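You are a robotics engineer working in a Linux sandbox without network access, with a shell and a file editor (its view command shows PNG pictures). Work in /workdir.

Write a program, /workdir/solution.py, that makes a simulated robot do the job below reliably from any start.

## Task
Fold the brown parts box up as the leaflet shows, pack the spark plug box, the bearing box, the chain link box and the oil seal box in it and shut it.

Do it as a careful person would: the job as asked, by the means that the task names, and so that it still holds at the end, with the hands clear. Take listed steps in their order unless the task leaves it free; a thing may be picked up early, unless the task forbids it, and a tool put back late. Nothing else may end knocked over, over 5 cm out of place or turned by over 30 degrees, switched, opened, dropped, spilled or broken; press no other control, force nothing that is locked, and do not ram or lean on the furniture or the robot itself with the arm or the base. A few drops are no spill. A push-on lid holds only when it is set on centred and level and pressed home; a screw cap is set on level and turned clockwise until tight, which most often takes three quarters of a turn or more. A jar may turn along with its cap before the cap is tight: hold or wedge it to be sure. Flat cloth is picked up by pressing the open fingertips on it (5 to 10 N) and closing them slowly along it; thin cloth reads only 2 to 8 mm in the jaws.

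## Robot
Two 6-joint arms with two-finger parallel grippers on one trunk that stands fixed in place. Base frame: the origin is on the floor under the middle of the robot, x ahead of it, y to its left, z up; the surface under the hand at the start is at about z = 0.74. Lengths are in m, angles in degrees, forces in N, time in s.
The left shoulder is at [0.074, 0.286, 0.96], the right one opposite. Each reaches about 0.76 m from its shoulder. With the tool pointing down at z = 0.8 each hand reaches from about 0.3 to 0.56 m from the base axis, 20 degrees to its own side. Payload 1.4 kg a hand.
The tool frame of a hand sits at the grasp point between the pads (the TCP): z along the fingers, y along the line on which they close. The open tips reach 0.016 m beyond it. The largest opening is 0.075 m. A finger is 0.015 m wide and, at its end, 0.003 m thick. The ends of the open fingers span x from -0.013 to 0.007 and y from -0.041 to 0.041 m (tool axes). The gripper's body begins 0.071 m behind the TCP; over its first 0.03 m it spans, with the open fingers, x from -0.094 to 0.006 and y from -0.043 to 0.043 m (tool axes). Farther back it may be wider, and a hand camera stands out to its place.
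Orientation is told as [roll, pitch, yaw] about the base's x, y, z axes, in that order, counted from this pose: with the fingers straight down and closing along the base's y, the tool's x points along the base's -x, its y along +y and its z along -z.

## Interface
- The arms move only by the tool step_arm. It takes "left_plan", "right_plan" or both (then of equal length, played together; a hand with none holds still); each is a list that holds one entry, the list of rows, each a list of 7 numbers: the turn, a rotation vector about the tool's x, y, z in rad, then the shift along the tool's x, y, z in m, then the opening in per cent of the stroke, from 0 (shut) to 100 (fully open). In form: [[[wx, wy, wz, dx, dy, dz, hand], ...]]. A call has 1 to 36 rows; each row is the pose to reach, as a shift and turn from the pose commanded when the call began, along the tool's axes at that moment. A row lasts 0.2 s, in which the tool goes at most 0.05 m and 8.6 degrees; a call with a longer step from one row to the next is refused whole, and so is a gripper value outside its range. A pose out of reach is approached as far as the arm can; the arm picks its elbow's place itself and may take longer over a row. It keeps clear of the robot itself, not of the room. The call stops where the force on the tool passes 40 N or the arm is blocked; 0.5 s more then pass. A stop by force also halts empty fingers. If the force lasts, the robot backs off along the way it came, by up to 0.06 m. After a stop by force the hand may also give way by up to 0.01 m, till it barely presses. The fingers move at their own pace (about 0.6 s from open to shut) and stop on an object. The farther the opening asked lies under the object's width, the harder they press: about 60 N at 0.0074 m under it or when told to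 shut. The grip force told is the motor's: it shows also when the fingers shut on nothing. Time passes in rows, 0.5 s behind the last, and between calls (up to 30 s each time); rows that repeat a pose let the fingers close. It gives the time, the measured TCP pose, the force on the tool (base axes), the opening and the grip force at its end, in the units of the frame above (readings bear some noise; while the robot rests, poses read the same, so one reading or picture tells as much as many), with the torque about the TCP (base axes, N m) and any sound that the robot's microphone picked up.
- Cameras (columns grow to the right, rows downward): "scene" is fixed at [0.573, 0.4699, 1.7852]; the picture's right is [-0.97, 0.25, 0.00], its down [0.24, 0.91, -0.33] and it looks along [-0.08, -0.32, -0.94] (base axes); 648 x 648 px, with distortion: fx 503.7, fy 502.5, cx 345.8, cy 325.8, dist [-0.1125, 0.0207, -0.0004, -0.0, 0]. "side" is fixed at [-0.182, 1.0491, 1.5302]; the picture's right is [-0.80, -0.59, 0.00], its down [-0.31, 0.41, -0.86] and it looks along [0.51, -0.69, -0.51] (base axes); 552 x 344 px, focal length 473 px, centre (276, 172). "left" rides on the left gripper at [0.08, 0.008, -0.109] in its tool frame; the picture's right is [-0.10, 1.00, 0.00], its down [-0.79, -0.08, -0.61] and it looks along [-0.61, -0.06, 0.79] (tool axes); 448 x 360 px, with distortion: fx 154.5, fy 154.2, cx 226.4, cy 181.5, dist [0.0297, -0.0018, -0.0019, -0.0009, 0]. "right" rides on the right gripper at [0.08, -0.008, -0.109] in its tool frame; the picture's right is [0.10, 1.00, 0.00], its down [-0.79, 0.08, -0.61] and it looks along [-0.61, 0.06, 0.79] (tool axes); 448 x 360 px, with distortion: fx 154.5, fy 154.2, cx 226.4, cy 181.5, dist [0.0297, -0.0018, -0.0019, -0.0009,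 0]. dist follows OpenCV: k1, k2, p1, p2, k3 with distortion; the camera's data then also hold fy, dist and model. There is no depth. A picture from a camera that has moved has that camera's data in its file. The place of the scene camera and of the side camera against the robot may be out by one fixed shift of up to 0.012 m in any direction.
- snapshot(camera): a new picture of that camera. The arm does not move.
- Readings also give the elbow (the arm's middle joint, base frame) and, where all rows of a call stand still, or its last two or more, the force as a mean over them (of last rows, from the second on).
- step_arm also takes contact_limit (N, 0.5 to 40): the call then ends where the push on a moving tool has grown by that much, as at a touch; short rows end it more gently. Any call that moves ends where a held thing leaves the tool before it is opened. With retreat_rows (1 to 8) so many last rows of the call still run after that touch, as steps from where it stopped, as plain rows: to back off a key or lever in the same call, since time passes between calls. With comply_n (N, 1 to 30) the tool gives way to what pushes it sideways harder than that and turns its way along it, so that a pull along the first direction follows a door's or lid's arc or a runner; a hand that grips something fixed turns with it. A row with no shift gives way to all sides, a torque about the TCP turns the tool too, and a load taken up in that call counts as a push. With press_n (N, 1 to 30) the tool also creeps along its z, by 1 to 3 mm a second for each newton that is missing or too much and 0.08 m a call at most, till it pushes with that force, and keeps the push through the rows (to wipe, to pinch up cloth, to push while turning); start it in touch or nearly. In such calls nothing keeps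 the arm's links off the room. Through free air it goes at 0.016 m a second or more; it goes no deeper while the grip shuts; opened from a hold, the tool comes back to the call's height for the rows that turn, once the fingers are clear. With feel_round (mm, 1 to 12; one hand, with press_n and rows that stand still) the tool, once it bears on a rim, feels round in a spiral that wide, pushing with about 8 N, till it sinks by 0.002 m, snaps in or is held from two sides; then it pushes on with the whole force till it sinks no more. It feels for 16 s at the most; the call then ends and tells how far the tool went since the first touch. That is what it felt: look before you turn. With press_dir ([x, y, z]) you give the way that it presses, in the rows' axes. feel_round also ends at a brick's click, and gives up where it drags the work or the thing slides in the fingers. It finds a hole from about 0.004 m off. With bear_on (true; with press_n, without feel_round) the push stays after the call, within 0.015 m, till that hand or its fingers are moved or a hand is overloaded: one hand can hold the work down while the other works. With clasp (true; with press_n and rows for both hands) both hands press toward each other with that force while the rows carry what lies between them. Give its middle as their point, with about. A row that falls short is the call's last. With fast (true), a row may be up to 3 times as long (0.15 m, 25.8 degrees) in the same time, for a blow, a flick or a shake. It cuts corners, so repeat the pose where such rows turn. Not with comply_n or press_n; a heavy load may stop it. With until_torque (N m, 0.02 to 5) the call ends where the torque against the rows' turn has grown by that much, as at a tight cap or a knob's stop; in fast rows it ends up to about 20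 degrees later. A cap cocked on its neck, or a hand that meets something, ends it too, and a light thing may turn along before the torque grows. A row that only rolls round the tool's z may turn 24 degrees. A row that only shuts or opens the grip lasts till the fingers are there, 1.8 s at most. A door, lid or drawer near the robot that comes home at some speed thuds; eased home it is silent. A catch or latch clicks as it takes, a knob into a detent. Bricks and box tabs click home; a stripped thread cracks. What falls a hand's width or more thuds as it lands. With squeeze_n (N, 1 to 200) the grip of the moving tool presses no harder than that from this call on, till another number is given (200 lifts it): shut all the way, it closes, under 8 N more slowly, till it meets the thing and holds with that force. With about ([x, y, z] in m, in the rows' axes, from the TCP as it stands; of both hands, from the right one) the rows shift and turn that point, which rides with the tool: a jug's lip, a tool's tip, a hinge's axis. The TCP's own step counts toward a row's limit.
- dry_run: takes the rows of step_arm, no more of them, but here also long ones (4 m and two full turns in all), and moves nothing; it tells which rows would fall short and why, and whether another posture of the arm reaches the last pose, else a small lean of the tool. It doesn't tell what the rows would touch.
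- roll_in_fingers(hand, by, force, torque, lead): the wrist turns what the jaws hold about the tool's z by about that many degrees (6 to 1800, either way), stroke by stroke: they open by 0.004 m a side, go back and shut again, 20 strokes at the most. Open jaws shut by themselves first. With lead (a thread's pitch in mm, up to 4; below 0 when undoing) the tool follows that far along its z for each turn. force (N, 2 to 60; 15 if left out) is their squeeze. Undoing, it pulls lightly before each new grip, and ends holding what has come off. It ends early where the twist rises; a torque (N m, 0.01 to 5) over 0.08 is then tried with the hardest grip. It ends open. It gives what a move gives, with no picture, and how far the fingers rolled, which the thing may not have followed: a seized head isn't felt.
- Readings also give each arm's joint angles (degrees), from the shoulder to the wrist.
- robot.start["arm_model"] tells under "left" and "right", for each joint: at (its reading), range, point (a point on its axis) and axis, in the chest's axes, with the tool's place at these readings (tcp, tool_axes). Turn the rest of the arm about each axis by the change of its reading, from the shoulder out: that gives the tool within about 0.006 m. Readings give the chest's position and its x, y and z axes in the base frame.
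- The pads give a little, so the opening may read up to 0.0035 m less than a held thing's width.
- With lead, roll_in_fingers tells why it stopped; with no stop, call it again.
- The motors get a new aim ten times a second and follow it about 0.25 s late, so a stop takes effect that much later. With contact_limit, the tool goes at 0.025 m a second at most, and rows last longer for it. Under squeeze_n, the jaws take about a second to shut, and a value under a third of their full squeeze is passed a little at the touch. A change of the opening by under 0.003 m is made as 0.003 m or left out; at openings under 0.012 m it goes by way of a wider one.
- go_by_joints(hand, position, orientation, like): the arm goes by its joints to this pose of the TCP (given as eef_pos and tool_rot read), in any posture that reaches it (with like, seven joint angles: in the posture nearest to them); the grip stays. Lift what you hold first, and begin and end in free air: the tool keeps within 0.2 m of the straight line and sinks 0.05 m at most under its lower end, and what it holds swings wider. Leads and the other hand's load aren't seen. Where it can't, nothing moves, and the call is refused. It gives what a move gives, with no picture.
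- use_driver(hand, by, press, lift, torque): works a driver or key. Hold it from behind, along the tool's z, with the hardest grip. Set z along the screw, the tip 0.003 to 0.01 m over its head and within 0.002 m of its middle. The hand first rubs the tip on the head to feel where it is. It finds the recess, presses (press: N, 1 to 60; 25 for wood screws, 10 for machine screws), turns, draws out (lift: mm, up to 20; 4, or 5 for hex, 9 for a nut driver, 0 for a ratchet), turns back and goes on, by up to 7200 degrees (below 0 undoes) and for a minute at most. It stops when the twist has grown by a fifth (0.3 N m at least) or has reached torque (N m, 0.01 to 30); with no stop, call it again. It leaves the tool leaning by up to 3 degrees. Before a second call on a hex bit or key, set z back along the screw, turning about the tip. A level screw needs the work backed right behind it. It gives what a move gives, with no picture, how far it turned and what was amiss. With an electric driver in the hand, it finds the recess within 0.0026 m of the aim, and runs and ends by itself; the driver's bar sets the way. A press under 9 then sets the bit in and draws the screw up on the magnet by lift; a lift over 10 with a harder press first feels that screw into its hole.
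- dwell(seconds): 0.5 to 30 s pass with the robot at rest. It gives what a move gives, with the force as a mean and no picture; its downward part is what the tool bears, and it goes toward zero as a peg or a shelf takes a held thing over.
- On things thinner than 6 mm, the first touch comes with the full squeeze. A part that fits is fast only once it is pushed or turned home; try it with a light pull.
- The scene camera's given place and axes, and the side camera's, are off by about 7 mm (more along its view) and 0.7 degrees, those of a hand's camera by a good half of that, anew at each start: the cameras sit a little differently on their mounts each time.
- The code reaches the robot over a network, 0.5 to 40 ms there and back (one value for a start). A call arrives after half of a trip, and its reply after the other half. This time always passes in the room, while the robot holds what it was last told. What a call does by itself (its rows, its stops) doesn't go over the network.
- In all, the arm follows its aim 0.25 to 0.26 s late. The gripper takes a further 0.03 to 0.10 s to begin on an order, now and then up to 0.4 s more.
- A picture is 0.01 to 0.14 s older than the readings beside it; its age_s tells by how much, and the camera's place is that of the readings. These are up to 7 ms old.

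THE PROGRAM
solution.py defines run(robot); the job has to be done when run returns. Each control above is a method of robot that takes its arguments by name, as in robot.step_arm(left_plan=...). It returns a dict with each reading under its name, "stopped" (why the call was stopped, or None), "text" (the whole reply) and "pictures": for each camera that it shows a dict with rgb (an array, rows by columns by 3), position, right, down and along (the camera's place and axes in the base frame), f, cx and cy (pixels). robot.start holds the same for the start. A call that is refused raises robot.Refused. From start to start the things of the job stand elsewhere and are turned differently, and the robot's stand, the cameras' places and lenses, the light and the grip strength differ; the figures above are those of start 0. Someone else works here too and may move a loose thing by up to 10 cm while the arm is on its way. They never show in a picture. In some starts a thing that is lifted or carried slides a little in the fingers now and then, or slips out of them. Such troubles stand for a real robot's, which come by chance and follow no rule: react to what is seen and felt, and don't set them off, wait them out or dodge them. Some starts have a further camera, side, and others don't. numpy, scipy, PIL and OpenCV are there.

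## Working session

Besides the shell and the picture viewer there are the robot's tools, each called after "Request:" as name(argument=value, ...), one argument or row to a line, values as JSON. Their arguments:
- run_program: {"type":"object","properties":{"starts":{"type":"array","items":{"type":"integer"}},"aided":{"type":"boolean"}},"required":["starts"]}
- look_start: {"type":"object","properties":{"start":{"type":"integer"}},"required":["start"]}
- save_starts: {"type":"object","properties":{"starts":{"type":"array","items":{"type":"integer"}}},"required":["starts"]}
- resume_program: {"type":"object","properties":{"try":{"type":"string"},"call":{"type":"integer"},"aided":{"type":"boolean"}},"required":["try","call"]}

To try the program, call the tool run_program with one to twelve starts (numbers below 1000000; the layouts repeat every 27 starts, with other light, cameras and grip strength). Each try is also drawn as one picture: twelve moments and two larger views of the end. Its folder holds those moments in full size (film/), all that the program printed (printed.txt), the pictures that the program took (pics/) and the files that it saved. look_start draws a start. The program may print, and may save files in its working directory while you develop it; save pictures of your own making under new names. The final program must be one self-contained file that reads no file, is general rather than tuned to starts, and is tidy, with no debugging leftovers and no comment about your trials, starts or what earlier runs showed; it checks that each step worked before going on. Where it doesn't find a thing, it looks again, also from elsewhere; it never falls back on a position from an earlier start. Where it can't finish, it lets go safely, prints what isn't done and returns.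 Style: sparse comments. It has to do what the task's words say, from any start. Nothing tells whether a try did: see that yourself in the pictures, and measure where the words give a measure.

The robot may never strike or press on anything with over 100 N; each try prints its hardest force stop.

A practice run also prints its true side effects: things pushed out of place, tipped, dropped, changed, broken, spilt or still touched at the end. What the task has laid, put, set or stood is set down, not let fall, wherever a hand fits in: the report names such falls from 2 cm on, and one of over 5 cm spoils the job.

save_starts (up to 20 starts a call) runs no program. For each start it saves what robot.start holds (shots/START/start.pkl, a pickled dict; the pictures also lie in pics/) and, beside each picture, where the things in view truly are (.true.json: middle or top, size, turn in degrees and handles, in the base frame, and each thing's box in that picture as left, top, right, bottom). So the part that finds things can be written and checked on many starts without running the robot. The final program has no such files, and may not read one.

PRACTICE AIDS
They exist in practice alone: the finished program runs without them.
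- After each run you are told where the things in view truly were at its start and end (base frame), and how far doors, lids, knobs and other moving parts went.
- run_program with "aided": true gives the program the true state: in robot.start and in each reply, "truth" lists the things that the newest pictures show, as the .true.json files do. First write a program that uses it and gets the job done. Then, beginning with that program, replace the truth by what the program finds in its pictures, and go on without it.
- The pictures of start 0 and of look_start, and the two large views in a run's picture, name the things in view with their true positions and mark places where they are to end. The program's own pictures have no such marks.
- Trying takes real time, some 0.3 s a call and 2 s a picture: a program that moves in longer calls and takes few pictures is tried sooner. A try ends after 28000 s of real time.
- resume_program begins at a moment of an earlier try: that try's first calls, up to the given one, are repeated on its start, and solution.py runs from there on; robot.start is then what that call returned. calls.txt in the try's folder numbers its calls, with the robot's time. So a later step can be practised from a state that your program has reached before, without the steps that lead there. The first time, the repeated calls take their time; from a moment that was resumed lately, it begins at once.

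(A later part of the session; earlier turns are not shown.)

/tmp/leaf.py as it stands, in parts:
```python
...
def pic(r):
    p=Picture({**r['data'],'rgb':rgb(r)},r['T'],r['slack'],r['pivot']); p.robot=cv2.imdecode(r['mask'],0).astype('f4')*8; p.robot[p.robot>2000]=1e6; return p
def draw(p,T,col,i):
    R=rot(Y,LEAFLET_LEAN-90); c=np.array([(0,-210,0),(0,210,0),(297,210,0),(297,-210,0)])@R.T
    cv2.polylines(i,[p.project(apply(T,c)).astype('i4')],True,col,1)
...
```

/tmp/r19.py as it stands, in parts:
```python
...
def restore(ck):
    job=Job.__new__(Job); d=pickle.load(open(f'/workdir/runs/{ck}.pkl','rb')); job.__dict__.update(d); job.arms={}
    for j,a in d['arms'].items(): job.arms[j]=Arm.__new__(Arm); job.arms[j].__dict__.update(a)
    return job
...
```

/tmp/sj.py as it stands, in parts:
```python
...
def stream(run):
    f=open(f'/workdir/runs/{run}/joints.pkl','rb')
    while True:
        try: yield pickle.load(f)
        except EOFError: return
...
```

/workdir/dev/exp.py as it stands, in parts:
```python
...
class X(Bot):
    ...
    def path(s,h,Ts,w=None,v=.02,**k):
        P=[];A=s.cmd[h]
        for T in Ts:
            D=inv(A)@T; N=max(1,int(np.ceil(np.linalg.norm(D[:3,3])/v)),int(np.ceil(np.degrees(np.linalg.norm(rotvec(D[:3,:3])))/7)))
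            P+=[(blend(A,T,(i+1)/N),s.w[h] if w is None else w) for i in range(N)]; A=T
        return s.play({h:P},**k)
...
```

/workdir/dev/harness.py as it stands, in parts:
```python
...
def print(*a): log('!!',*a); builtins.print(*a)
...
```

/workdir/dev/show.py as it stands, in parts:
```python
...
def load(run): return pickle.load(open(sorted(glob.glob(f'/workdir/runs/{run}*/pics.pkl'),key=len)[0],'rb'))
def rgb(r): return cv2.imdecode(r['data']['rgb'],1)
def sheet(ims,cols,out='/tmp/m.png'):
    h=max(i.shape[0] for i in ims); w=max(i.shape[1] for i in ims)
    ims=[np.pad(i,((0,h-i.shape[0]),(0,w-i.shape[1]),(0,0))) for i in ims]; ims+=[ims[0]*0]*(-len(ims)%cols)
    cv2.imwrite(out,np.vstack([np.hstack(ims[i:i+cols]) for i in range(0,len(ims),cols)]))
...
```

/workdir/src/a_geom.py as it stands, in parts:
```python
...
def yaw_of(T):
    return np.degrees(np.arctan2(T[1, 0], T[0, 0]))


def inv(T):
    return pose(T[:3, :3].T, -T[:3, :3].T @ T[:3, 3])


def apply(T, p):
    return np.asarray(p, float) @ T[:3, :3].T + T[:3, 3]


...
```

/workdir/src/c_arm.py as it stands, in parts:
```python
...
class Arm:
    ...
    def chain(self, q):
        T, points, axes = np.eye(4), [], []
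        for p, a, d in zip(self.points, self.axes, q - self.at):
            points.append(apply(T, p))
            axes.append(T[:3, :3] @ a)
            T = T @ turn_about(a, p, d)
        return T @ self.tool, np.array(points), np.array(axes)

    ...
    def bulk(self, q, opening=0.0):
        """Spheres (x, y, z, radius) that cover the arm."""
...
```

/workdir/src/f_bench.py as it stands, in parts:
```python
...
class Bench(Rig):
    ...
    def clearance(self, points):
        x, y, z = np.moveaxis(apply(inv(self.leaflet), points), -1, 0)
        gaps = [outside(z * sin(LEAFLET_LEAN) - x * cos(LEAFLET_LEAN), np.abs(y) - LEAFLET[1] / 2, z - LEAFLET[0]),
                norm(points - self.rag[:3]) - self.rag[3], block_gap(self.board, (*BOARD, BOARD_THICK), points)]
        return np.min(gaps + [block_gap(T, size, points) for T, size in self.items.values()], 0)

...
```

```bash
cd /workdir; for s in 5 26; do echo == $s; dev/lc 078_start$s 0 999 200 | grep -v ' hold \| stay ' | cut -c1-200 | awk 'NR>0' | grep -n '!!\|#\|lean\|gap\|near\|short\|t=' | cut -d: -f2- ; done
```

```text
== 5
0 t=0 cpu=2 FIND THE BLANK
19 t=36 cpu=8 LAY THE BLANK READY
64 t=126 cpu=38 FOLD THE LEFT SIDE
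83 t=170 cpu=50 FOLD THE RIGHT SIDE
 lean off 93 right 14
102 t=212 cpu=63 FOLD THE RIGHT SIDE
 lean off 112 right 11
121 t=252 cpu=74 FOLD THE LEFT FRONT EAR
150 t=299 cpu=81 FOLD THE RIGHT FRONT EAR
169 t=325 cpu=83 LOCK THE FRONT WALL
 181 tip_over box(454,157,-93) err(3,4,-0.7) front=29/25 Ls=85/87 Lfe=89/88 Lbe=-40/-39 Rs=85/82 Rfe=93/90 Rbe=-40
 # 204 ['heard: click, click'] [([-9., 2., 2.]), ([-1., -3., 27.])]
206 t=388 cpu=87 PRESS THE FRONT WALL HOME
212 t=399 cpu=88 FOLD THE LEFT BACK EAR
240 t=446 cpu=103 FOLD THE RIGHT BACK EAR
 lean off 248 right 10
 lean off 255 right 11
259 t=476 cpu=110 RAISE THE BACK WALL
295 t=536 cpu=122 PACK THE BEARING BOX
318 t=576 cpu=126 PACK THE SPARK PLUG BOX
330 t=598 cpu=128 PACK THE CHAIN LINK BOX
342 t=621 cpu=129 PACK THE OIL SEAL BOX
354 t=644 cpu=130 FOLD THE LID'S FLAP
 # 365 ['the left forearm leant on something, up to 26 N', 'row 15 (left hand): the arm was blocked'] [([-2., -0., -2.]), ([-1., 0., 1.])]
378 t=685 cpu=138 FOLD THE LID'S FLAP
392 t=706 cpu=140 FOLD THE LEFT WING
407 t=727 cpu=144 FOLD THE RIGHT WING
422 t=749 cpu=148 SHUT THE LID
 # 433 ['the left forearm leant on something, up to 12 N', 'row 14 (left hand): the arm was blocked'] [([ 1., 1., -3.]), ([-0., -0., 0.])]
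446 t=793 cpu=161 SHUT THE LID
 # 452 ['the left forearm leant on something, up to 10 N'] [([6., 1., 0.]), ([-0., -4., 17.])]
END 478 t=868 undone []
== 26
0 t=0 cpu=2 FIND THE BLANK
19 t=36 cpu=8 LAY THE BLANK READY
64 t=122 cpu=35 FOLD THE LEFT SIDE
83 t=164 cpu=46 FOLD THE RIGHT SIDE
102 t=198 cpu=51 FOLD THE LEFT FRONT EAR
 lean off 106 right 9
 lean off 107 right 9
121 t=230 cpu=57 FOLD THE RIGHT FRONT EAR
140 t=260 cpu=62 LOCK THE FRONT WALL
 161 tip_over box(453,185,-105) err(1,-11,-0.1) front=29/24 Ls=86/88 Lfe=89/87 Lbe=-40/-40 Rs=84/82 Rfe=93/88 Rbe=-36
 # 185 ['heard: click, click'] [([-12., 4., 13.]), ([-0., -5., 26.])]
187 t=338 cpu=71 PRESS THE FRONT WALL HOME
193 t=350 cpu=71 FOLD THE LEFT BACK EAR
221 t=398 cpu=87 FOLD THE RIGHT BACK EAR
 lean off 229 right 10
 lean off 236 right 12
240 t=428 cpu=96 RAISE THE BACK WALL
 # 261 ['row 6 (left hand): F at 40 N'] [([ 7., 2., -2.]), ([-1., -4., 6.])]
276 t=494 cpu=102 RAISE THE BACK WALL
291 t=516 cpu=105 PACK THE BEARING BOX
314 t=556 cpu=109 PACK THE BEARING BOX
339 t=601 cpu=114 PACK THE SPARK PLUG BOX
 # 347 ['heard: thud', 'row 4 (right hand): the held thing left the tool'] [([ 0., -0., 1.]), ([-4., -1., -3.])]
!! pack the spark plug box: the small box has slipped out
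359 t=634 cpu=117 PACK THE SPARK PLUG BOX
371 t=656 cpu=119 PACK THE CHAIN LINK BOX
!! pack the chain link box: the chain link box isn't in the fingers
388 t=688 cpu=121 PACK THE CHAIN LINK BOX
!! pack the chain link box: the chain link box isn't in the fingers
405 t=720 cpu=124 PACK THE CHAIN LINK BOX
!! pack the chain link box: the chain link box isn't in the fingers
422 t=752 cpu=127 PACK THE CHAIN LINK BOX
!! pack the chain link box: the chain link box isn't in the fingers
END 441 t=790 undone ['pack the chain link box']
```

View /workdir/runs/078_start26/film.png

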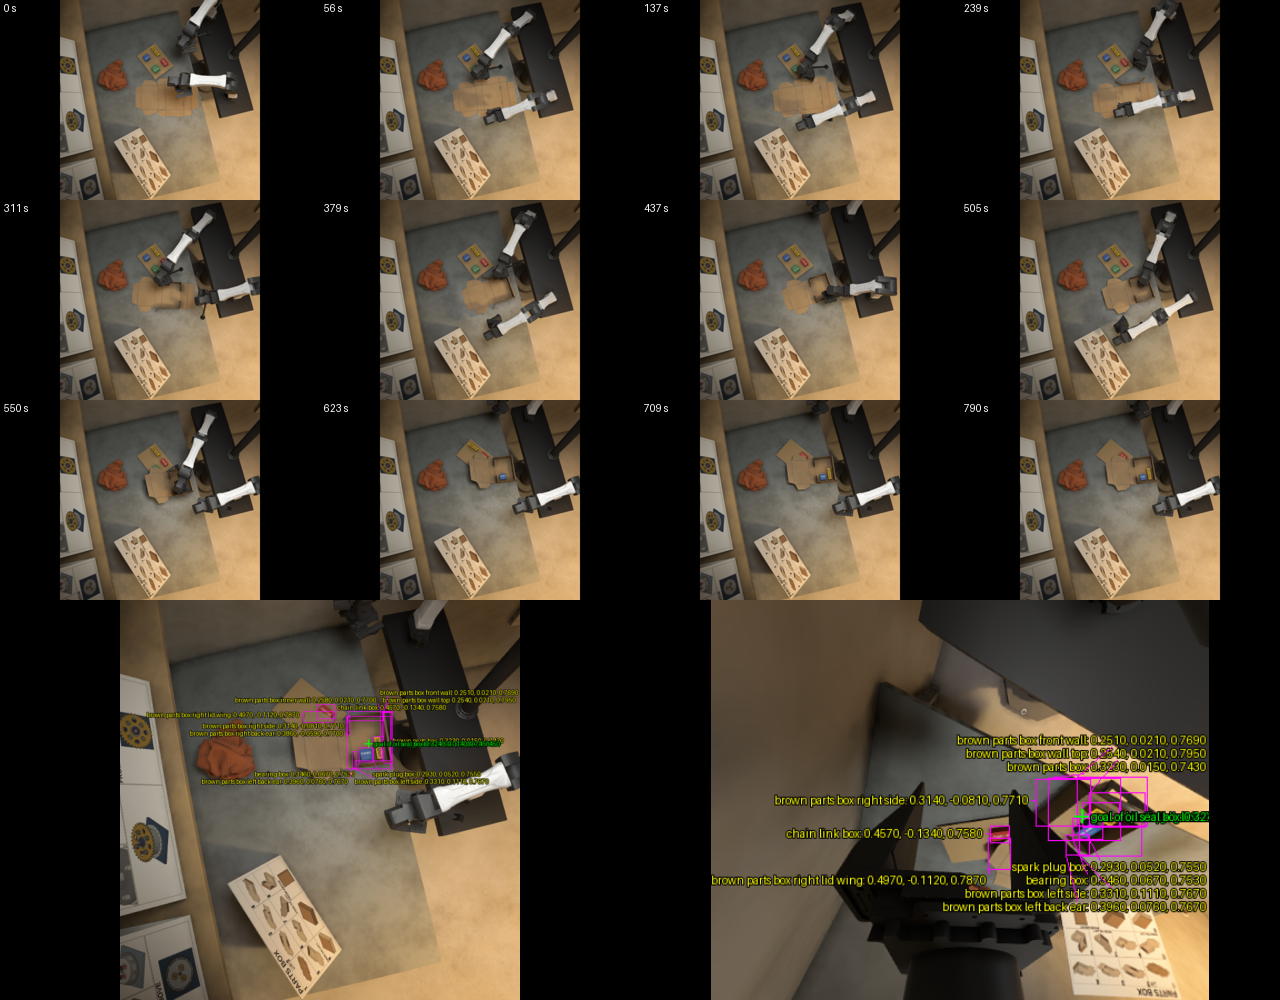

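```bash
cd /workdir; dev/lc 078_start26 236 392 200 | sed -E 's/ (Lbe|Rbe|front|inner|Ls|Rs|Lfe|Rfe|top|Lw|Rw)=[-0-9/]+//g'; echo; dev/lc 078_start5 292 478 200 | sed -E 's/ (Lbe|Rbe|front|inner|Ls|Rs|Lfe|Rfe|top|Lw|Rw)=[-0-9/]+//g'
```

```text
 240 fold_ear box(366,149,-85) err(-4,-12,-0.0)
240 t=428 cpu=96 RAISE THE BACK WALL
 244 stay box(366,149,-85) err(-4,-12,-0.1)
 252 tip_over box(365,150,-85) err(-4,-11,0.1) back=10/13
 256 stay box(365,149,-85) err(-3,-11,0.1) back=11
 260 hold box(366,150,-85) err(-3,-10,0.1) back=11/13
 # 261 ['row 6 (left hand): F at 40 N'] [([ 7., 2., -2.]), ([-1., -4., 6.])]
 270 inspect box(365,149,-85) err(-3,-11,0.6) back=13/16
 276 inspect box(365,149,-85) err(-2,-11,0.6) back=15/16
276 t=494 cpu=102 RAISE THE BACK WALL
 280 stay box(365,149,-85) err(-3,-11,0.6) back=15
 284 hold box(366,149,-85) err(-2,-10,0.8) back=15/16
 287 raise_back box(367,148,-86) err(-2,-11,0.6) back=89/90 lid=8
 291 raise_back box(367,148,-87) err(-2,-10,0.3) back=36
291 t=516 cpu=105 PACK THE BEARING BOX
 place [360. 96. -90.] 0.6s
 295 stay box(366,149,-87) err(-3,-11,0.5) back=36/37
 301 shift box(360,98,-90) err(-3,-11,-0.2) back=36/37
 310 stay box(359,98,-90) err(-3,-12,-0.0) back=36/37
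 item bearing box [-64. 21. 3.] -89 true [-60. 18. 4.] 0
314 t=556 cpu=109 PACK THE BEARING BOX
 place [304. 0. -96.] 0.8s
 318 stay box(362,100,-90) err(-4,-11,-0.3) back=36/36
 324 shift box(310,8,-95) err(-0,-11,0.9) back=36/36
 335 stay box(311,11,-95) err(0,-11,0.8) back=35/36
 item bearing box [-56. 20. 3.] -90 true [-53. 18. 4.] -89
339 t=601 cpu=114 PACK THE SPARK PLUG BOX
 # 347 ['heard: thud', 'row 4 (right hand): the held thing left the tool'] [([ 0., -0., 1.]), ([-4., -1., -3.])]
!! pack the spark plug box: the small box has slipped out
 353 inspect box(311,11,-95) err(-0,-11,0.7) back=35/36
 359 inspect box(311,11,-95) err(-0,-11,0.8) back=35/36
359 t=634 cpu=117 PACK THE SPARK PLUG BOX
 367 stay box(312,11,-95) err(0,-10,1.0) back=35/36
 item spark plug box [-34. -33. 3.] 89 true [-34. -33. 4.] 90
371 t=656 cpu=119 PACK THE CHAIN LINK BOX
!! pack the chain link box: the chain link box isn't in the fingers
 382 inspect box(310,13,-96) err(-0,-11,0.3) back=35/35
 388 inspect box(310,12,-96) err(-0,-11,0.5) back=34/26
388 t=688 cpu=121 PACK THE CHAIN LINK BOX
!! pack the chain link box: the chain link box isn't in the fingers

 295 raise_back box(385,151,-71) err(4,3,-1.7) back=37
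295 t=536 cpu=122 PACK THE BEARING BOX
 place [320. 136. -90.] 0.8s
 299 stay box(384,152,-71) err(4,2,-1.5) back=37/37
 305 shift box(320,138,-90) err(1,4,-1.2) back=37/36
 314 stay box(319,137,-90) err(2,3,-0.8) back=36/36
 item bearing box [-63. 22. 3.] -90 true [-58. 23. 4.] 90
318 t=576 cpu=126 PACK THE SPARK PLUG BOX
 326 stay box(320,137,-90) err(2,4,-0.8) back=36/34
 item spark plug box [-32. -31. 3.] 89 true [-30. -30. 4.] 89
330 t=598 cpu=128 PACK THE CHAIN LINK BOX
 338 stay box(319,137,-90) err(2,3,-0.9) back=35/34
 item chain link box [ 8. 39. 3.] -89 true [11. 39. 4.] -90
342 t=621 cpu=129 PACK THE OIL SEAL BOX
 350 stay box(319,137,-90) err(2,3,-0.9) back=35/34
 item oil seal box [ 41. -20. 3.] -89 true [ 50. -19. 4.] -90
354 t=644 cpu=130 FOLD THE LID'S FLAP
 place [296. 112. -84.] 2.6s
 358 stay box(319,138,-90) err(1,4,-1.2) back=35/34
 364 shift box(296,115,-85) err(1,4,-0.7) back=35/34
 # 365 ['the left forearm leant on something, up to 26 N', 'row 15 (left hand): the arm was blocked'] [([-2., -0., -2.]), ([-1., 0., 1.])]
 372 inspect box(295,114,-84) err(1,3,-0.4) back=35/34
 378 inspect box(295,114,-84) err(2,3,-0.4) back=35/34
378 t=685 cpu=138 FOLD THE LID'S FLAP
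 382 stay box(295,114,-84) err(2,3,-0.5) back=35/34
 392 crease box(298,120,-86) err(2,3,-1.1) back=15/14 flap=51/59
392 t=706 cpu=140 FOLD THE LEFT WING
 396 stay box(297,120,-86) err(2,3,-1.0) back=15/14 flap=52/59
 407 crease box(299,122,-86) err(2,3,-0.9) back=14/14 flap=52/59
407 t=727 cpu=144 FOLD THE RIGHT WING
 411 stay box(299,122,-86) err(2,3,-0.9) back=13/14 flap=54/59
 422 crease box(301,121,-86) err(1,4,-1.6) back=9/14 flap=54/59
422 t=749 cpu=148 SHUT THE LID
 place [360. 152. -82.] 1.2s
 426 stay box(301,121,-85) err(2,4,-1.4) back=10/14 lid=3 flap=55
 432 shift box(355,152,-83) err(3,4,-1.3) back=10/13 lid=3 flap=55
 # 433 ['the left forearm leant on something, up to 12 N', 'row 14 (left hand): the arm was blocked'] [([ 1., 1., -3.]), ([-0., -0., 0.])]
 440 inspect box(355,152,-83) err(3,3,-0.9) back=16/13 lid=-4 flap=53
 446 inspect box(355,151,-83) err(3,3,-1.1) back=11/13 flap=58
446 t=793 cpu=161 SHUT THE LID
 450 stay box(355,152,-83) err(3,4,-1.2) back=11 flap=58/59
 # 452 ['the left forearm leant on something, up to 10 N'] [([6., 1., 0.]), ([-0., -4., 17.])]
 459 bring_over box(356,151,-83) err(3,3,-1.3) back=90/90 lid=58/59 flap=58/59
 470 inspect box(352,150,-83) err(4,3,-0.6) back=87/88 lid=93/94 flap=59/85
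 476 inspect box(351,150,-83) err(4,3,-0.5) back=87/88 lid=95/94 flap=56/85
END 478 t=868 undone []
```

```bash
cd /workdir; cat /tmp/leaf.py; echo; cat /tmp/r19.py; echo; cat /tmp/sj.py; echo; cat /tmp/d1.py; cat dev/dry.py
```

```text
import sys; sys.path[:0]=['/workdir/dev','/workdir/src']
import pickle,glob
from show import *
from j_run import *
def pic(r):
    p=Picture({**r['data'],'rgb':rgb(r)},r['T'],r['slack'],r['pivot']); p.robot=cv2.imdecode(r['mask'],0).astype('f4')*8; p.robot[p.robot>2000]=1e6; return p
def draw(p,T,col,i):
    R=rot(Y,LEAFLET_LEAN-90); c=np.array([(0,-210,0),(0,210,0),(297,210,0),(297,-210,0)])@R.T
    cv2.polylines(i,[p.project(apply(T,c)).astype('i4')],True,col,1)
if __name__=='__main__':
    ims=[]
    for run in sys.argv[1:]:
        R=[r for r in load(run) if r['side'] is None and r['n']<70 and r['step'] in('','find the blank','lay the blank ready')]
        o=[]
        for r in R:
            p=pic(r); T,f=find_leaflet(p); o.append(f"{r['n']}:({T[0,3]:.0f},{T[1,3]:.0f},{yaw_of(T):.0f}|{f:.2f})")
        print(run,*o); i=rgb(r)[...,::-1].copy(); i[p.robot<1e5]//=2; draw(p,T,(0,255,0),i); ims.append(cv2.resize(i[250:,:520],None,fx=.9,fy=.9))
    sheet(ims,4)

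import sys,pickle
sys.path[:0]=['/workdir/src','/workdir/dev']
from j_run import *
np.set_printoptions(precision=1,suppress=True,linewidth=200)
def restore(ck):
    job=Job.__new__(Job); d=pickle.load(open(f'/workdir/runs/{ck}.pkl','rb')); job.__dict__.update(d); job.arms={}
    for j,a in d['arms'].items(): job.arms[j]=Arm.__new__(Arm); job.arms[j].__dict__.update(a)
    return job
if __name__=='__main__':
    j=restore('066_start19/ck_234'); arm=j.arms[RIGHT]
    q=j.arms[LEFT].solve(vec(240,350,950),AHEAD@hand(LEFT,0,0,20))[0]; j.arms[LEFT].q=q
    T,size=j.items.pop('bearing box'); R,lean=j.grasp_for(T,size); print(T[:3,3],lean)
    g=Way(apply(T,72*Z),T[:3,:3]@R); arm.goal=arm.q=arm.solve(g.point,g.R)[0]; arm.opening=0
    slot=j.way((-55,22,80),hand(RIGHT,lean,0,90))
    path=j.route(RIGHT,slot); print(j.least)
    for a,b in zip(path,path[1:]):
        for t in np.linspace(0,1,8):
            q=a+t*(b-a); S=arm.bulk(q,45); tip=apply(arm.jacobian(q)[0],TIP)
            print(q,apply(inv(j.B),tip),round(j.room(S)),round(j.room(np.array([[*tip,28]]))))

import sys; sys.path[:0]=['/tmp']
from r19 import *
from show import load
import glob
def stream(run):
    f=open(f'/workdir/runs/{run}/joints.pkl','rb')
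    while True:
        try: yield pickle.load(f)
        except EOFError: return
def tips(run,a,b):
    j=restore(run+'/'+max(glob.glob(f'/workdir/runs/{run}/ck_*.pkl'),key=lambda c:int(c.split('_')[-1][:-4])).split('/')[-1][:-4])
    P=[r for r in load(run) if 'fitB' in r]
    for n,st,fn,d in stream(run):
        if a<=n<=b:
            B=[r for r in P if r['n']<n][-1]['fitB']; o=f'{n}'
            for k,(q,goal,aim,drag,push,force,*_) in d.items():
                A=j.arms[k]; t=lambda q: apply(inv(B)@A.jacobian(q)[0],TIP).round().astype(int)
                o+=f" {'LR'[k>0]} {t(goal)}>{t(q)} F{(force@B[:3,:3]).round().astype(int)}"
            print(o)
if __name__=='__main__':
    tips(sys.argv[1],int(sys.argv[2]),int(sys.argv[3]))

import sys; sys.path[:0]=['/workdir/dev']
import dry; from dry import *
old=Dry.play
def play(b,plans,**o):
    for k,rows in plans.items():
        best=None
        for i,r in enumerate(rows):
            S=b.arms[k].bulk(r[0]); c=b.clearance(S[:,:3])-S[:,3]; c[S[:,3]==b.arms[k].load]=99
            if b.step=='pack': c[:2*len(FINGER)]=99
            if best is None or c.min()<best[0]: best=(c.min(),i,len(rows),c.argmin(),apply(inv(b.B),S[c.argmin(),:3]),S[c.argmin(),3],apply(inv(b.B)@b.arms[k].jacobian(r[0])[0],TIP))
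        if best and best[0]<4: print(b.step,k,sys._getframe(1).f_code.co_name,*[np.round(x) for x in best])
    old(b,plans,**o)
Dry.play=play
for s in sys.argv[1:]: print(one(int(s)))
"""Plays the job offline on the saved layouts with a perfect robot; tells the worst clearance, lean and arm gap of each step."""
import sys,pickle,time
sys.path[:0]=['/workdir/src','/workdir/dev']
import i_shut
from j_run import *
np.set_printoptions(precision=0,suppress=True,linewidth=200)
L=pickle.load(open('/workdir/dev/layouts.pkl','rb'))
import builtins; builtins.log=lambda *a: None
class Dry(Job):
    step=''; attempt=0
    def __init__(b,s):
        class Rb: start=pickle.load(open(f'/workdir/shots/{s}/start.pkl','rb'))
        Rig.__init__(b,Rb); l=L[s]; b.B=l['B']; b.board,b.leaflet,b.rag,b.edge=l['board'],l['leaflet'],l['rag'],l['edge']
        b.angles,b.fixed,b.packed={n:0.0 for n in HINGES if n!='top'},set(),set()
        b.items={n:r for n,r in l['items'].items() if r}; b.sighted=True
        for t in l['truth']:
            T=flat_pose(*1000*vec(*t['centre'][:2]),t['yaw']) if 'yaw' in t and 'centre' in t else None
            if t['name']=='order board': b.board=T
            if t['name'] in ITEMS: b.items[t['name']]=(pose(None,9*Z)@T,vec(*ITEMS[t['name']]))
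        for n in ITEMS:
            if n not in b.items: b.packed.add(n)
        b.hidden=set(b.packed); b.reset()
    def reset(b): b.w=dict(near=99,lean=0,gap=99,miss=0); b.who={}
    def mark(b,k,v,s):
        if (v>b.w[k]) if k in('lean','miss') else (v<b.w[k]):
            b.w[k]=v; b.who[k]='LR'[s>0]+':'+[f.function for f in __import__('inspect').stack(0)[2:9] if f.function not in('go','move','play','plan','travel','<dictcomp>','steer','follow')][0]
    def call(b,c,**k):
        for a in b.arms.values(): a.q=a.goal; a.width=max(a.opening,getattr(b,'held',2.5) if a.side==RIGHT else 2.5); a.force=vec(0,0,20)
        return {'stopped':None}
    def note(b,*a): pass
    spoil=note
    def picture(b,*a,**k): return None
    def calibrate(b,v): b.park(*BOTH)
    def locate(b,p,*e): b.angles.update(e[0]); return p
    def plan(b,side,ways):
        a=b.arms[side]; q=a.goal
        for w in ways: q,m,e=a.solve(w.point,w.R,w.tip,q); b.mark('lean',e,side); b.mark('miss',m,side)
        return super().plan(side,ways)
    def play(b,plans,**o):
        n=max(map(len,plans.values())); Q=lambda k,i: plans[k][min(i,len(plans[k])-1)][0] if k in plans else b.arms[k].q
        for i in range(n-1,-1,-3):
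            S={k:b.arms[k].bulk(Q(k,i)) for k in BOTH}; b.mark('gap',gap(S[-1],S[1]),list(plans)[0])
            for k in plans:
                s=S[k][2*len(FINGER):] if b.step=='pack' else S[k]; s=s[s[:,3]>0]; s=s[s[:,3]!=b.arms[k].load]; b.mark('near',(b.clearance(s[:,:3])-s[:,3]).min(),k)
        super().play(plans,**o)
    def roll_front(b): b.clicks=2; super().roll_front()
    def pack(b,name):
        item=b.items[name]; b.held=item[1][0]-1
        i_shut.find_item=lambda p,n,f,near: item if norm(near[:2]-item[0][:2,3])<1 else (b.B@flat_pose(*SLOTS[n],90,3),item[1])
        super().pack(name); b.packed.add(name); b.items.pop(name,0); b.held=2.5
def one(s):
    b=Dry(s); o=[]; last=None; t=time.time(); i=0
    while True:
        left=[st for st in b.steps() if not st[1]]
        if not left or b.ajar()<=6: break
        name,_,h,action,*args=left[0]; b.step=action.__name__; b.reset(); i+=1
        try: action(*args)
        except Failed as e: o.append(f'FAIL {name}: {e}'); break
        here=f'({b.B[0,3]:.0f},{b.B[1,3]:.0f},{yaw_of(b.B):.0f})'
        if here!=last: o.append(b.step[:7]+here); last=here
        o+=[f'{k}{v:.0f}@{b.who[k]}' for k,v in b.w.items() if dict(near=v<4,lean=v>LEAN,gap=v<18,miss=v>2)[k]]
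        if i>25: o.append('LOOP'); break
    return f'{s} '+' '.join(dict.fromkeys(o))+f' {time.time()-t:.0f}s'
LEAN=12
if __name__=='__main__':
    from multiprocessing import Pool
    for r in Pool(2).imap(one,[int(a) for a in sys.argv[1:]] or range(27)): print(r,flush=True)
```

View /workdir/runs/078_start5/film.png

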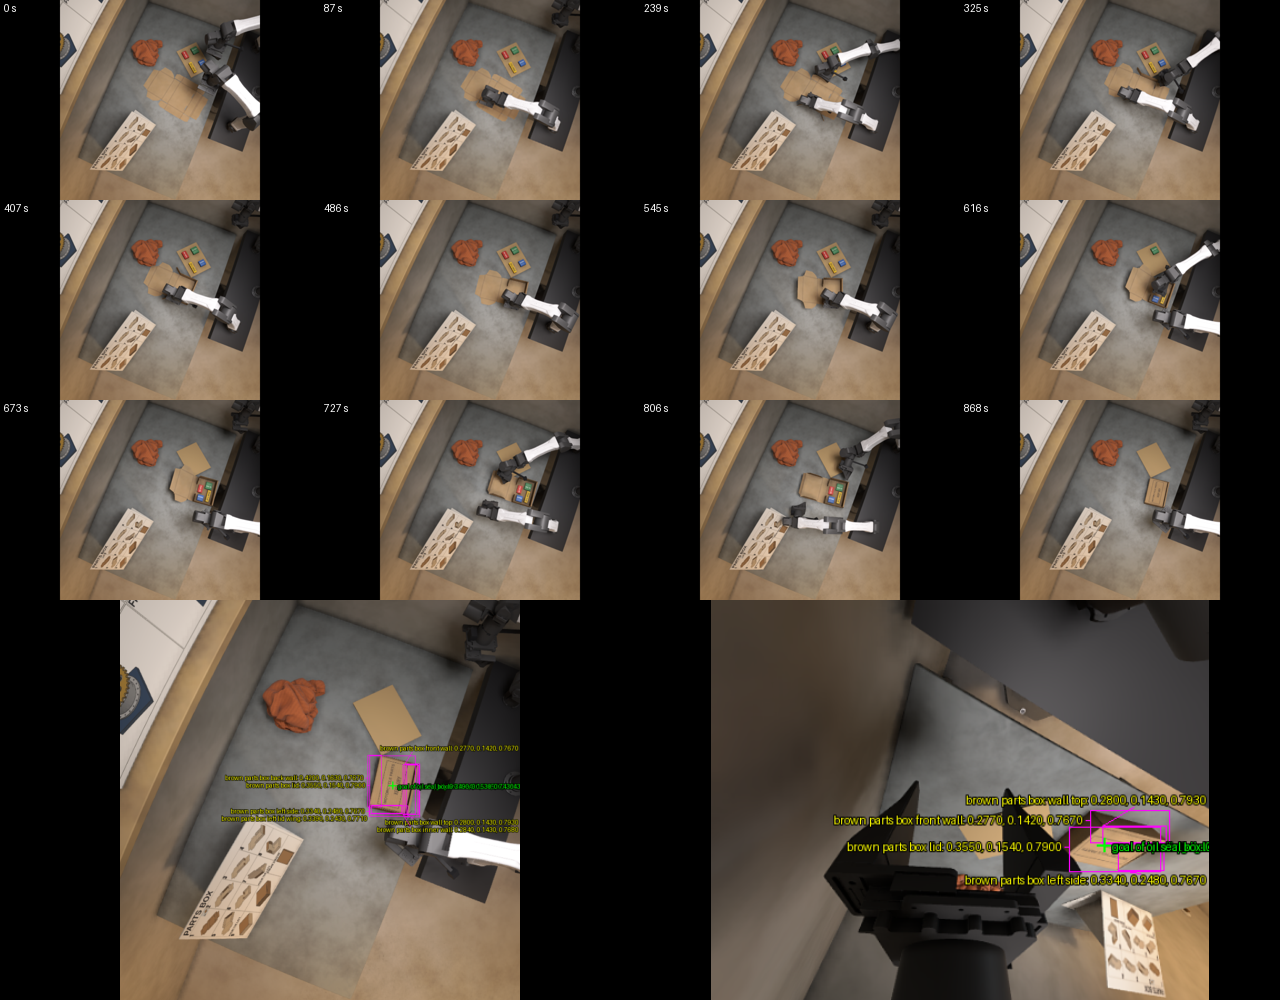

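```bash
cd /workdir; cat > /tmp/l5.py <<'E'
import sys; sys.path[:0]=['/tmp']
from sj import *
from leaf import pic,draw,rgb,sheet
run=sys.argv[1]
cks=sorted(glob.glob(f'/workdir/runs/{run}/ck_*.pkl'),key=lambda c:int(c.split('_')[-1][:-4]))
last=None
for c in cks:
    j=restore(run+'/'+c.split('/')[-1][:-4]); T=j.leaflet; o=f'({T[0,3]:.0f},{T[1,3]:.0f},{yaw_of(T):.0f})'
    if o!=last: print(c.split('/')[-1],o); last=o
for n,st,fn,d in stream(run):
    if -1 in d and 'leant' in d[-1][-1]:
        j=restore(run+'/'+[c for c in cks if int(c.split('_')[-1][:-4])<n][-1].split('/')[-1][:-4])
        A=j.arms[-1]
        for q in d[-1][:2]:
            S=A.bulk(q); c=j.clearance(S[:,:3])-S[:,3]; k=c.argmin(); print(n,q,c.min().round(),k,len(S),S[k].round(),apply(inv(j.leaflet),S[k,:3]).round())
R=[r for r in load(run) if r['side'] is None]
ims=[]
for r in [r for r in R if r['n'] in (64,372,440,451,450,454,455)][:4]:
    p=pic(r); i=rgb(r)[...,::-1].copy(); draw(p,j.leaflet,(0,255,0),i); ims.append(cv2.resize(i[280:620,60:460],None,fx=1.4,fy=1.4))
sheet(ims,2)
E
python /tmp/l5.py 078_start5
```

```text
ck_0.pkl (600,696,-15)
ck_19.pkl (600,686,-15)
ck_64.pkl (604,686,-15)
ck_378.pkl (616,670,-11)
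ck_446.pkl (620,668,-10)
365 [-14.6  70.9  50.3  51.8  37.1   6.7] 7.0 87 89 [601. 440. 911.  34.] [  61. -238.  171.]
365 [-11.9  72.9  54.4  41.6  37.   12. ] 15.0 87 89 [605. 414. 881.  34.] [  72. -262.  141.]
433 [-17.5  77.4  46.   59.4  36.2  -2.1] 18.0 87 89 [587. 466. 865.  34.] [  12. -206.  125.]
433 [-17.3  77.2  45.9  59.5  36.3  -1.5] 18.0 87 89 [588. 464. 868.  34.] [  14. -208.  128.]
452 [ -2.8  25.4 110.8  42.4  47.8   9.7] 185.0 0 89 [373. 192. 866.   7.] [-160. -512.  126.]
452 [ -2.9  25.1 111.2  42.7  48.2   9.9] 187.0 0 89 [370. 193. 865.   7.] [-163. -511.  125.]
```

View /tmp/m.png

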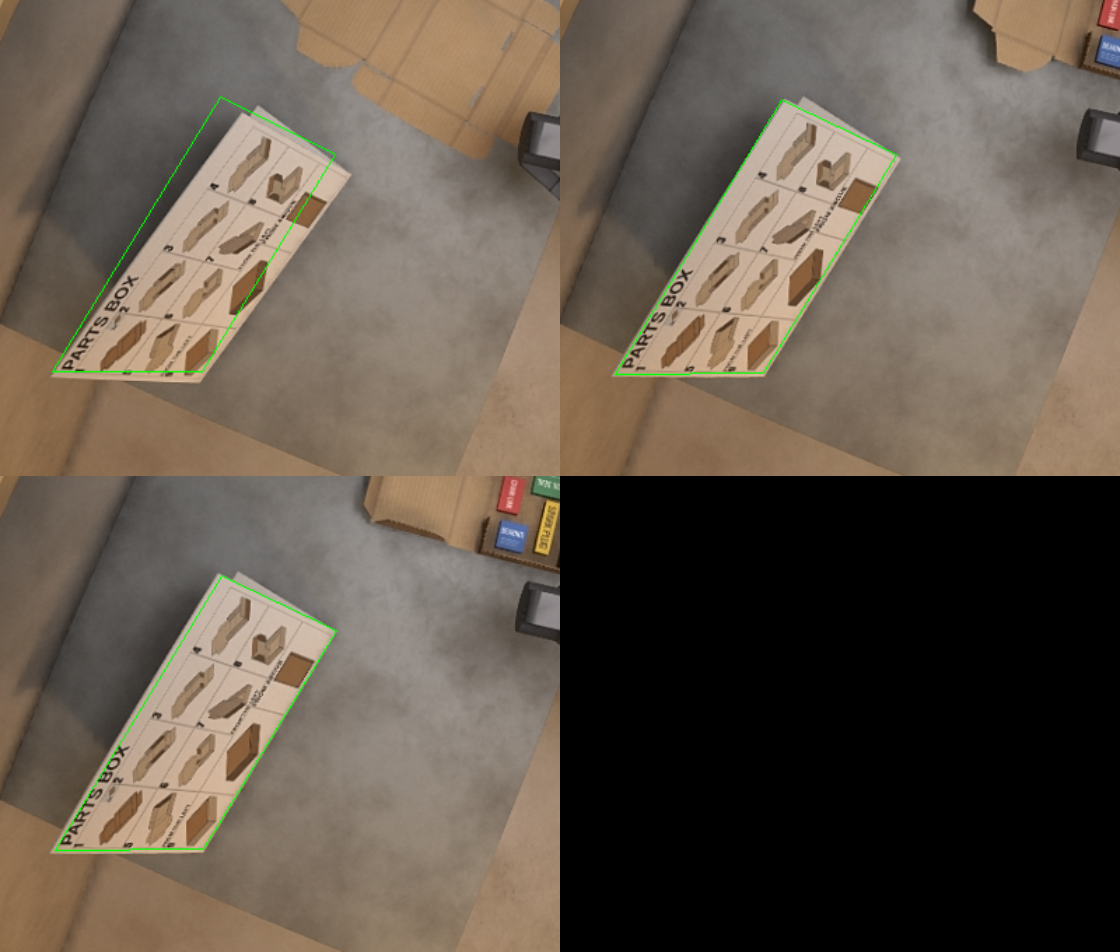

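```bash
cd /workdir; cat > /tmp/l6.py <<'E'
import sys; sys.path[:0]=['/tmp']
from sj import *
import os
for run in sorted(os.listdir('/workdir/runs')):
    if int(run[:3])<66 or not os.path.exists(f'/workdir/runs/{run}/joints.pkl'): continue
    cks=sorted(glob.glob(f'/workdir/runs/{run}/ck_*.pkl'),key=lambda c:int(c.split('_')[-1][:-4]))
    for n,st,fn,d in stream(run):
        if -1 in d and len(d[-1])>8 and 'leant' in d[-1][-1] and 'blocked' in d[-1][-1]:
            j=restore(run+'/'+[c for c in cks if int(c.split('_')[-1][:-4])<n][-1].split('/')[-1][:-4])
            A=j.arms[-1]; q=d[-1][0]
            S=A.bulk(q); c=j.clearance(S[:,:3])-S[:,3]; print(run,n,q,[l for l in d[-1][-1].split('\n') if 'leant' in l])
            for k in c.argsort()[:5]: print('   ',k,c[k].round(),S[k,3],apply(inv(j.leaflet),S[k,:3]).round())
            T,P,ax=A.chain(q+A.offset); print('   pts',apply(inv(j.leaflet),P+A.shift)[2:].round().tolist(),'axes',(ax[3:]@j.leaflet[:3,:3]).round(2).tolist())
E
python /tmp/l6.py; ls runs/078_start5/film | head -20
```

```text
072_start10 239 [-8.6 84.3 21.6 62.7 41.2 -2.1] ['the left forearm leant on something, up to 15 N']
    87 -19.0 34.0 [  81. -198.  171.]
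    86 -17.0 32.0 [  81. -198.  171.]
    27 -2.0 32.0 [  59. -236.  143.]
    41 -1.0 17.0 [ 107. -230.   96.]
    88 4.0 34.0 [  51. -214.  165.]
   pts [[-189.0, -337.0, 244.0], [35.0, -222.0, 237.0], [81.0, -198.0, 171.0], [62.0, -238.0, 141.0]] axes [[-0.46, 0.89, -0.0], [0.88, 0.45, 0.17], [-0.44, 0.61, 0.66]]
072_start5 81 [-16.4  71.3  41.6  75.5  72.7 -21.2] ['the left forearm leant on something, up to 12 N']
    41 198.0 17.0 [-173. -274.  113.]
    35 209.0 17.0 [-170. -301.  122.]
    42 210.0 17.0 [-188. -276.  112.]
    25 211.0 22.0 [-188. -312.   97.]
    24 214.0 22.0 [-192. -313.   95.]
   pts [[-424.0, -402.0, 308.0], [-209.0, -277.0, 270.0], [-180.0, -260.0, 193.0], [-210.0, -291.0, 163.0]] axes [[-0.5, 0.86, 0.0], [0.86, 0.5, -0.08], [-0.1, 0.32, 0.94]]
072_start5 114 [-17.9  73.7  40.7  76.6  64.7 -22.5] ['the left forearm leant on something, up to 13 N']
    41 191.0 17.0 [-181. -245.   98.]
    35 200.0 17.0 [-178. -270.  111.]
    25 201.0 22.0 [-194. -285.   87.]
    42 203.0 17.0 [-195. -247.   97.]
    24 204.0 22.0 [-199. -287.   85.]
   pts [[-428.0, -366.0, 298.0], [-217.0, -235.0, 253.0], [-191.0, -220.0, 174.0], [-220.0, -256.0, 148.0]] axes [[-0.52, 0.85, 0.0], [0.84, 0.52, -0.13], [-0.14, 0.45, 0.88]]
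072_start5 152 [-15.6  72.1  39.4  74.9  73.8 -19. ] ['the left forearm leant on something, up to 27 N']
    41 195.0 17.0 [-173. -255.  116.]
    25 203.0 22.0 [-187. -293.   99.]
    35 203.0 17.0 [-170. -283.  125.]
    24 206.0 22.0 [-191. -294.   96.]
    42 207.0 17.0 [-187. -257.  115.]
   pts [[-430.0, -383.0, 305.0], [-211.0, -262.0, 272.0], [-179.0, -245.0, 197.0], [-210.0, -274.0, 165.0]] axes [[-0.48, 0.88, -0.0], [0.88, 0.48, -0.05], [-0.11, 0.29, 0.95]]
072_start5 190 [-17.2  76.5  31.5  78.5  69.3 -22.5] ['the left forearm leant on something, up to 16 N']
    41 189.0 17.0 [-171. -230.  114.]
    25 194.0 22.0 [-185. -269.   98.]
    35 196.0 17.0 [-169. -257.  125.]
    24 197.0 22.0 [-190. -270.   96.]
    42 200.0 17.0 [-185. -232.  112.]
   pts [[-431.0, -358.0, 285.0], [-214.0, -231.0, 268.0], [-183.0, -213.0, 192.0], [-211.0, -246.0, 162.0]] axes [[-0.5, 0.86, 0.0], [0.86, 0.5, -0.05], [-0.15, 0.35, 0.92]]
072_start6 232 [-5.7 81.3 21.8 63.5 39.6  2.1] ['the left forearm leant on something, up to 17 N']
    87 -1.0 34.0 [  75. -217.  196.]
    86 1.0 32.0 [  75. -217.  196.]
    42 24.0 17.0 [  63. -255.  118.]
    43 24.0 17.0 [  49. -252.  116.]
    88 24.0 34.0 [  42. -211.  190.]
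   pts [[-224.0, -163.0, 259.0], [24.0, -207.0, 262.0], [75.0, -217.0, 196.0], [36.0, -236.0, 166.0]] axes [[0.18, 0.98, 0.0], [0.97, -0.17, 0.17], [0.02, 0.75, 0.66]]
072_start6 252 [-4.9 84.  25.9 58.2 39.3  3. ] ['the left forearm leant on something, up to 10 N']
    87 6.0 34.0 [  41. -218.  152.]
    86 8.0 32.0 [  41. -218.  152.]
    42 27.0 17.0 [  24. -255.   74.]
    41 27.0 17.0 [  38. -258.   76.]
    43 30.0 17.0 [  10. -251.   73.]
   pts [[-249.0, -140.0, 246.0], [-7.0, -205.0, 220.0], [41.0, -218.0, 152.0], [0.0, -234.0, 123.0]] axes [[0.26, 0.97, -0.0], [0.96, -0.26, 0.15], [0.1, 0.74, 0.66]]
078_start5 365 [-14.6  70.9  50.3  51.8  37.1   6.7] ['the left forearm leant on something, up to 26 N']
    87 7.0 34.0 [  61. -238.  171.]
    86 9.0 32.0 [  61. -238.  171.]
    85 33.0 32.0 [  46. -247.  193.]
    88 34.0 34.0 [  32. -255.  165.]
    28 41.0 32.0 [  27. -259.  163.]
   pts [[-196.0, -381.0, 310.0], [15.0, -264.0, 237.0], [61.0, -238.0, 171.0], [45.0, -281.0, 144.0]] axes [[-0.49, 0.87, -0.0], [0.86, 0.48, 0.18], [-0.49, 0.66, 0.57]]
078_start5 433 [-17.5  77.4  46.   59.4  36.2  -2.1] ['the left forearm leant on something, up to 12 N']
    87 18.0 34.0 [  12. -206.  125.]
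    86 20.0 32.0 [  12. -206.  125.]
    41 21.0 17.0 [  37. -252.   59.]
    42 28.0 17.0 [  24. -258.   57.]
    43 36.0 17.0 [  11. -264.   56.]
   pts [[-234.0, -337.0, 281.0], [-23.0, -225.0, 199.0], [12.0, -206.0, 125.0], [-9.0, -250.0, 105.0]] axes [[-0.47, 0.88, 0.0], [0.88, 0.47, 0.01], [-0.39, 0.73, 0.57]]
00_0s.png
01_87s.png
02_239s.png
03_325s.png
04_407s.png
05_486s.png
06_545s.png
07_616s.png
08_673s.png
09_727s.png
10_806s.png
11_868s.png
```

```bash
cd /workdir; for s in 7 9 23 2; do echo == $s; dev/lc 078_start$s 0 999 200 | grep '!!\|#\|lean\|gap\|near\|short\|item \|SHUT\|bring\|inspect\|crease' | sed -E 's/ (Lbe|Rbe|front|inner|Ls|Rs|Lfe|Rfe|top)=[-0-9/]+//g'; n=$(grep END runs/078_start$s/log.txt | cut -d' ' -f2); python /tmp/sj.py 078_start$s $((n-19)) $((n-11)); done
```

```text
== 7
 # 188 ['heard: click, click'] [([-13., 5., 10.]), ([ 0., -5., 26.])]
 item bearing box [-52. 19. 3.] 89 true [-55. 20. 4.] -90
 item spark plug box [-40. -33. 3.] -90 true [-35. -32. 4.] -89
 item chain link box [10. 39. 3.] -89 true [ 8. 39. 4.] -90
 item oil seal box [ 42. -21. 3.] -88 true [ 50. -21. 4.] -90
 343 crease box(342,100,-86) err(-0,5,-0.6) back=4/3 flap=60/57
 366 crease box(341,100,-85) err(-1,5,-0.6) back=3/3 flap=59/57 Lw=99/95
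 389 crease box(341,100,-85) err(-1,5,-1.0) back=2/3 flap=60/57 Lw=99/95 Rw=96/95
389 t=641 cpu=81 SHUT THE LID
 419 bring_over box(381,96,-90) err(-1,5,0.0) back=91/90 lid=58/59 flap=59/57 Lw=97/95 Rw=98/95
 430 inspect box(379,95,-91) err(-0,6,-0.8) back=89 lid=91/95 flap=88/85 Lw=97/95 Rw=98
 436 inspect box(378,96,-91) err(-1,5,-0.5) back=88/88 lid=92/95 flap=74/85 Lw=97/95 Rw=98/95
420 R [   0 -104   95]>[   4 -109   93] F[0 0 3]
421 L [-25  38  80]>[-26  36  77] F[ 1 -4  5] R [  0 -55  71]>[  2 -55  72] F[ 6 -7  2]
422 L [-25  37  78]>[-24  37  75] F[0 5 4] R [  0 -55  66]>[  2 -56  67] F[-1 -3  2]
423 L [-25  36  76]>[-24  36  73] F[0 5 6] R [  0 -55  61]>[  2 -56  61] F[-2 -3  2]
424 L [-25  31  66]>[-26  31  60] F[ 1  3 10] R [  0 -55  58]>[  4 -58  55] F[ 0 -3  2]
425 L [-25  31  66]>[-28  32  58] F[0 2 4] R [ 10 -85 105]>[  8 -82 107] F[-3  3 -2]
426 L [-25  29  58]>[-29  28  51] F[-2 -3 14]
427 L [-25  32 127]>[-28  33 125] F[ 0  1 -3]
== 9
 # 248 ['heard: click, click'] [([-12., 6., 11.]), ([-2., -4., 26.])]
 item bearing box [-58. 20. 3.] -90 true [-52. 20. 4.] 0
 item spark plug box [-36. -32. 3.] 89 true [-31. -31. 4.] -90
 item chain link box [ 8. 44. 3.] -88 true [10. 45. 4.] 89
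 item oil seal box [ 43. -22. 3.] 1 true [ 50. -18. 4.] 89
 403 crease box(360,8,-81) err(-1,-1,0.0) back=4/3 flap=59/59
 435 crease box(358,12,-79) err(-1,-1,0.9) back=3/3 flap=56/59 Lw=97/94
 near things 1 call 440
 458 crease box(358,11,-80) err(-1,-1,0.4) back=3/3 flap=57/59 Lw=96/94 Rw=98/95
458 t=715 cpu=108 SHUT THE LID
 near things -2 call 463
 479 bring_over box(356,9,-79) err(0,-2,0.8) back=90/90 lid=56/55 flap=57/59 Lw=97/94 Rw=99/95
 490 inspect box(355,10,-79) err(-0,-2,0.6) back=86 lid=92/95 flap=55 Lw=97/94 Rw=99/95
 496 inspect box(355,10,-79) err(-0,-2,0.6) back=86/88 lid=93/95 flap=74/85 Lw=97/94 Rw=99/95
480 R [   0 -103  104]>[   5 -106   98] F[ 0 -1  3]
481 L [-25  38  80]>[-24  39  78] F[1 7 2] R [  0 -55  76]>[  3 -54  73] F[ 3 -7  2]
482 L [-25  37  78]>[-25  36  76] F[-3 -2  2] R [  0 -55  66]>[  3 -54  65] F[ 1 -2  4]
483 L [-25  36  76]>[-25  35  74] F[-2  2  6] R [  0 -55  61]>[  3 -56  59] F[ 0 -2  3]
484 L [-25  31  66]>[-26  31  59] F[ 0  2 10] R [  0 -55  58]>[  5 -59  54] F[ 0 -3  2]
485 L [-25  31  66]>[-26  33  59] F[1 1 6] R [ 10 -85 105]>[  6 -81 107] F[ 0  0 -3]
486 L [-25  29  58]>[-29  31  50] F[-4 -3 15]
487 L [-25  32 127]>[-25  35 127] F[ 1  1 -4]
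== 23
 # 176 ['heard: click, click'] [([-13., 7., 12.]), ([-0., -4., 26.])]
 near things 3 call 261
 item bearing box [-55. 21. 3.] 88 true [-51. 21. 4.] -1
 item spark plug box [-34. -32. 3.] -89 true [-34. -30. 4.] -89
 item chain link box [10. 42. 3.] -90 true [ 9. 43. 4.] -90
 item oil seal box [ 42. -20. 3.] -89 true [ 54. -16. 4.] -90
 lean off 330 left 10
 lean off 332 left 16
 lean off 333 left 12
 lean off 336 left 15
 340 crease box(344,-54,-91) err(6,6,-0.1) back=10/12 lid=-1/-3 Lw=0/9
 364 crease box(325,-56,-77) err(5,5,-1.2) back=6/10 flap=58/58 Lw=0/9
 near things 2 call 378
 396 crease box(323,109,-64) err(7,5,-1.4) back=3/3 flap=55/58 Lw=96/95
 near things -10 call 401
 lean off 408 right 12
 lean off 410 right 11
 lean off 411 right 11
 lean off 412 right 11
 lean off 413 right 11
 lean off 414 right 11
 lean off 415 right 11
 419 crease box(323,110,-65) err(6,6,-0.9) back=3/3 flap=55/58 Lw=95/95 Rw=97/96
419 t=708 cpu=105 SHUT THE LID
 near things -13 call 424
 440 bring_over box(322,107,-65) err(8,4,-0.8) back=90/90 lid=57/56 flap=55/58 Lw=95/95 Rw=99/96
 451 inspect box(318,112,-64) err(6,6,-2.2) back=89/89 lid=92/94 flap=46/86 Lw=95/95 Rw=99
 457 inspect box(317,111,-64) err(7,5,-1.7) back=88/89 lid=94/94 flap=55/86 Lw=95/95 Rw=99/96
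441 R [   0 -103  104]>[   0 -106  102] F[0 0 4]
442 L [-25  38  80]>[-24  38  79] F[1 2 5] R [  0 -55  75]>[  1 -56  74] F[ 1 -8  2]
443 L [-25  37  78]>[-24  36  77] F[-1  2  6] R [  0 -55  66]>[  1 -57  66] F[ 0 -3  3]
444 L [-25  36  76]>[-24  35  74] F[-4  2  8] R [  0 -55  61]>[  2 -58  60] F[-2 -3  2]
445 L [-25  31  66]>[-23  33  63] F[-1  1 10] R [  0 -55  58]>[  5 -61  54] F[ 1 -6  1]
446 L [-25  31  66]>[-23  34  63] F[ 0 -1  5] R [ 10 -85 105]>[  9 -84 107] F[-1  0 -4]
447 L [-25  29  58]>[-29  31  51] F[-3  3 12]
448 L [-25  32 127]>[-26  34 126] F[ 1 -1 -3]
== 2
 lean off 24 right 10
 # 265 ['heard: click, click'] [([-10., 3., 10.]), ([-1., -4., 26.])]
 item bearing box [-60. 20. 3.] 90 true [-54. 18. 4.] 1
 item spark plug box [-38. -31. 3.] 90 true [-35. -32. 4.] 89
 item chain link box [ 9. 39. 3.] -88 true [10. 39. 4.] -90
 item oil seal box [ 40. -20. 3.] -88 true [ 54. -18. 4.] -90
 420 crease box(361,56,-84) err(4,0,-0.7) back=4/3 flap=62/62
 443 crease box(356,54,-83) err(5,0,-0.1) back=3/3 flap=62/62 Lw=99/95
 466 crease box(354,53,-83) err(3,1,-0.6) back=3/3 flap=62/62 Lw=98/95 Rw=96/94
466 t=708 cpu=115 SHUT THE LID
 487 bring_over box(354,52,-83) err(4,1,-0.6) back=90/90 lid=58/58 flap=62/62 Lw=98/95 Rw=97/94
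 498 inspect box(352,51,-82) err(5,1,-1.0) back=86 lid=92/92 flap=61/87 Lw=98/95 Rw=97
 504 inspect box(350,51,-82) err(5,-0,-0.9) back=87/88 lid=91/92 flap=79/87 Lw=98/95 Rw=97/94
488 R [   0 -102   96]>[   6 -107   92] F[0 0 2]
489 L [-25  38  80]>[-25  38  77] F[0 3 4] R [  0 -55  72]>[  3 -55  71] F[ 4 -7  0]
490 L [-25  37  78]>[-25  37  75] F[-1  2  5] R [  0 -55  66]>[  3 -54  65] F[-1 -3  3]
491 L [-25  36  76]>[-23  35  73] F[-4  2  8] R [  0 -55  61]>[  3 -55  59] F[-1 -2  2]
492 L [-25  31  66]>[-24  31  61] F[-4  4 12] R [  0 -55  58]>[  4 -59  53] F[-1 -3  1]
493 L [-25  31  66]>[-24  31  59] F[ 0 -2  6] R [ 10 -85 105]>[  7 -83 105] F[-1  2 -2]
494 L [-25  29  58]>[-27  29  52] F[-3 -3 15]
495 L [-25  32 127]>[-25  33 127] F[ 1  0 -2]
```

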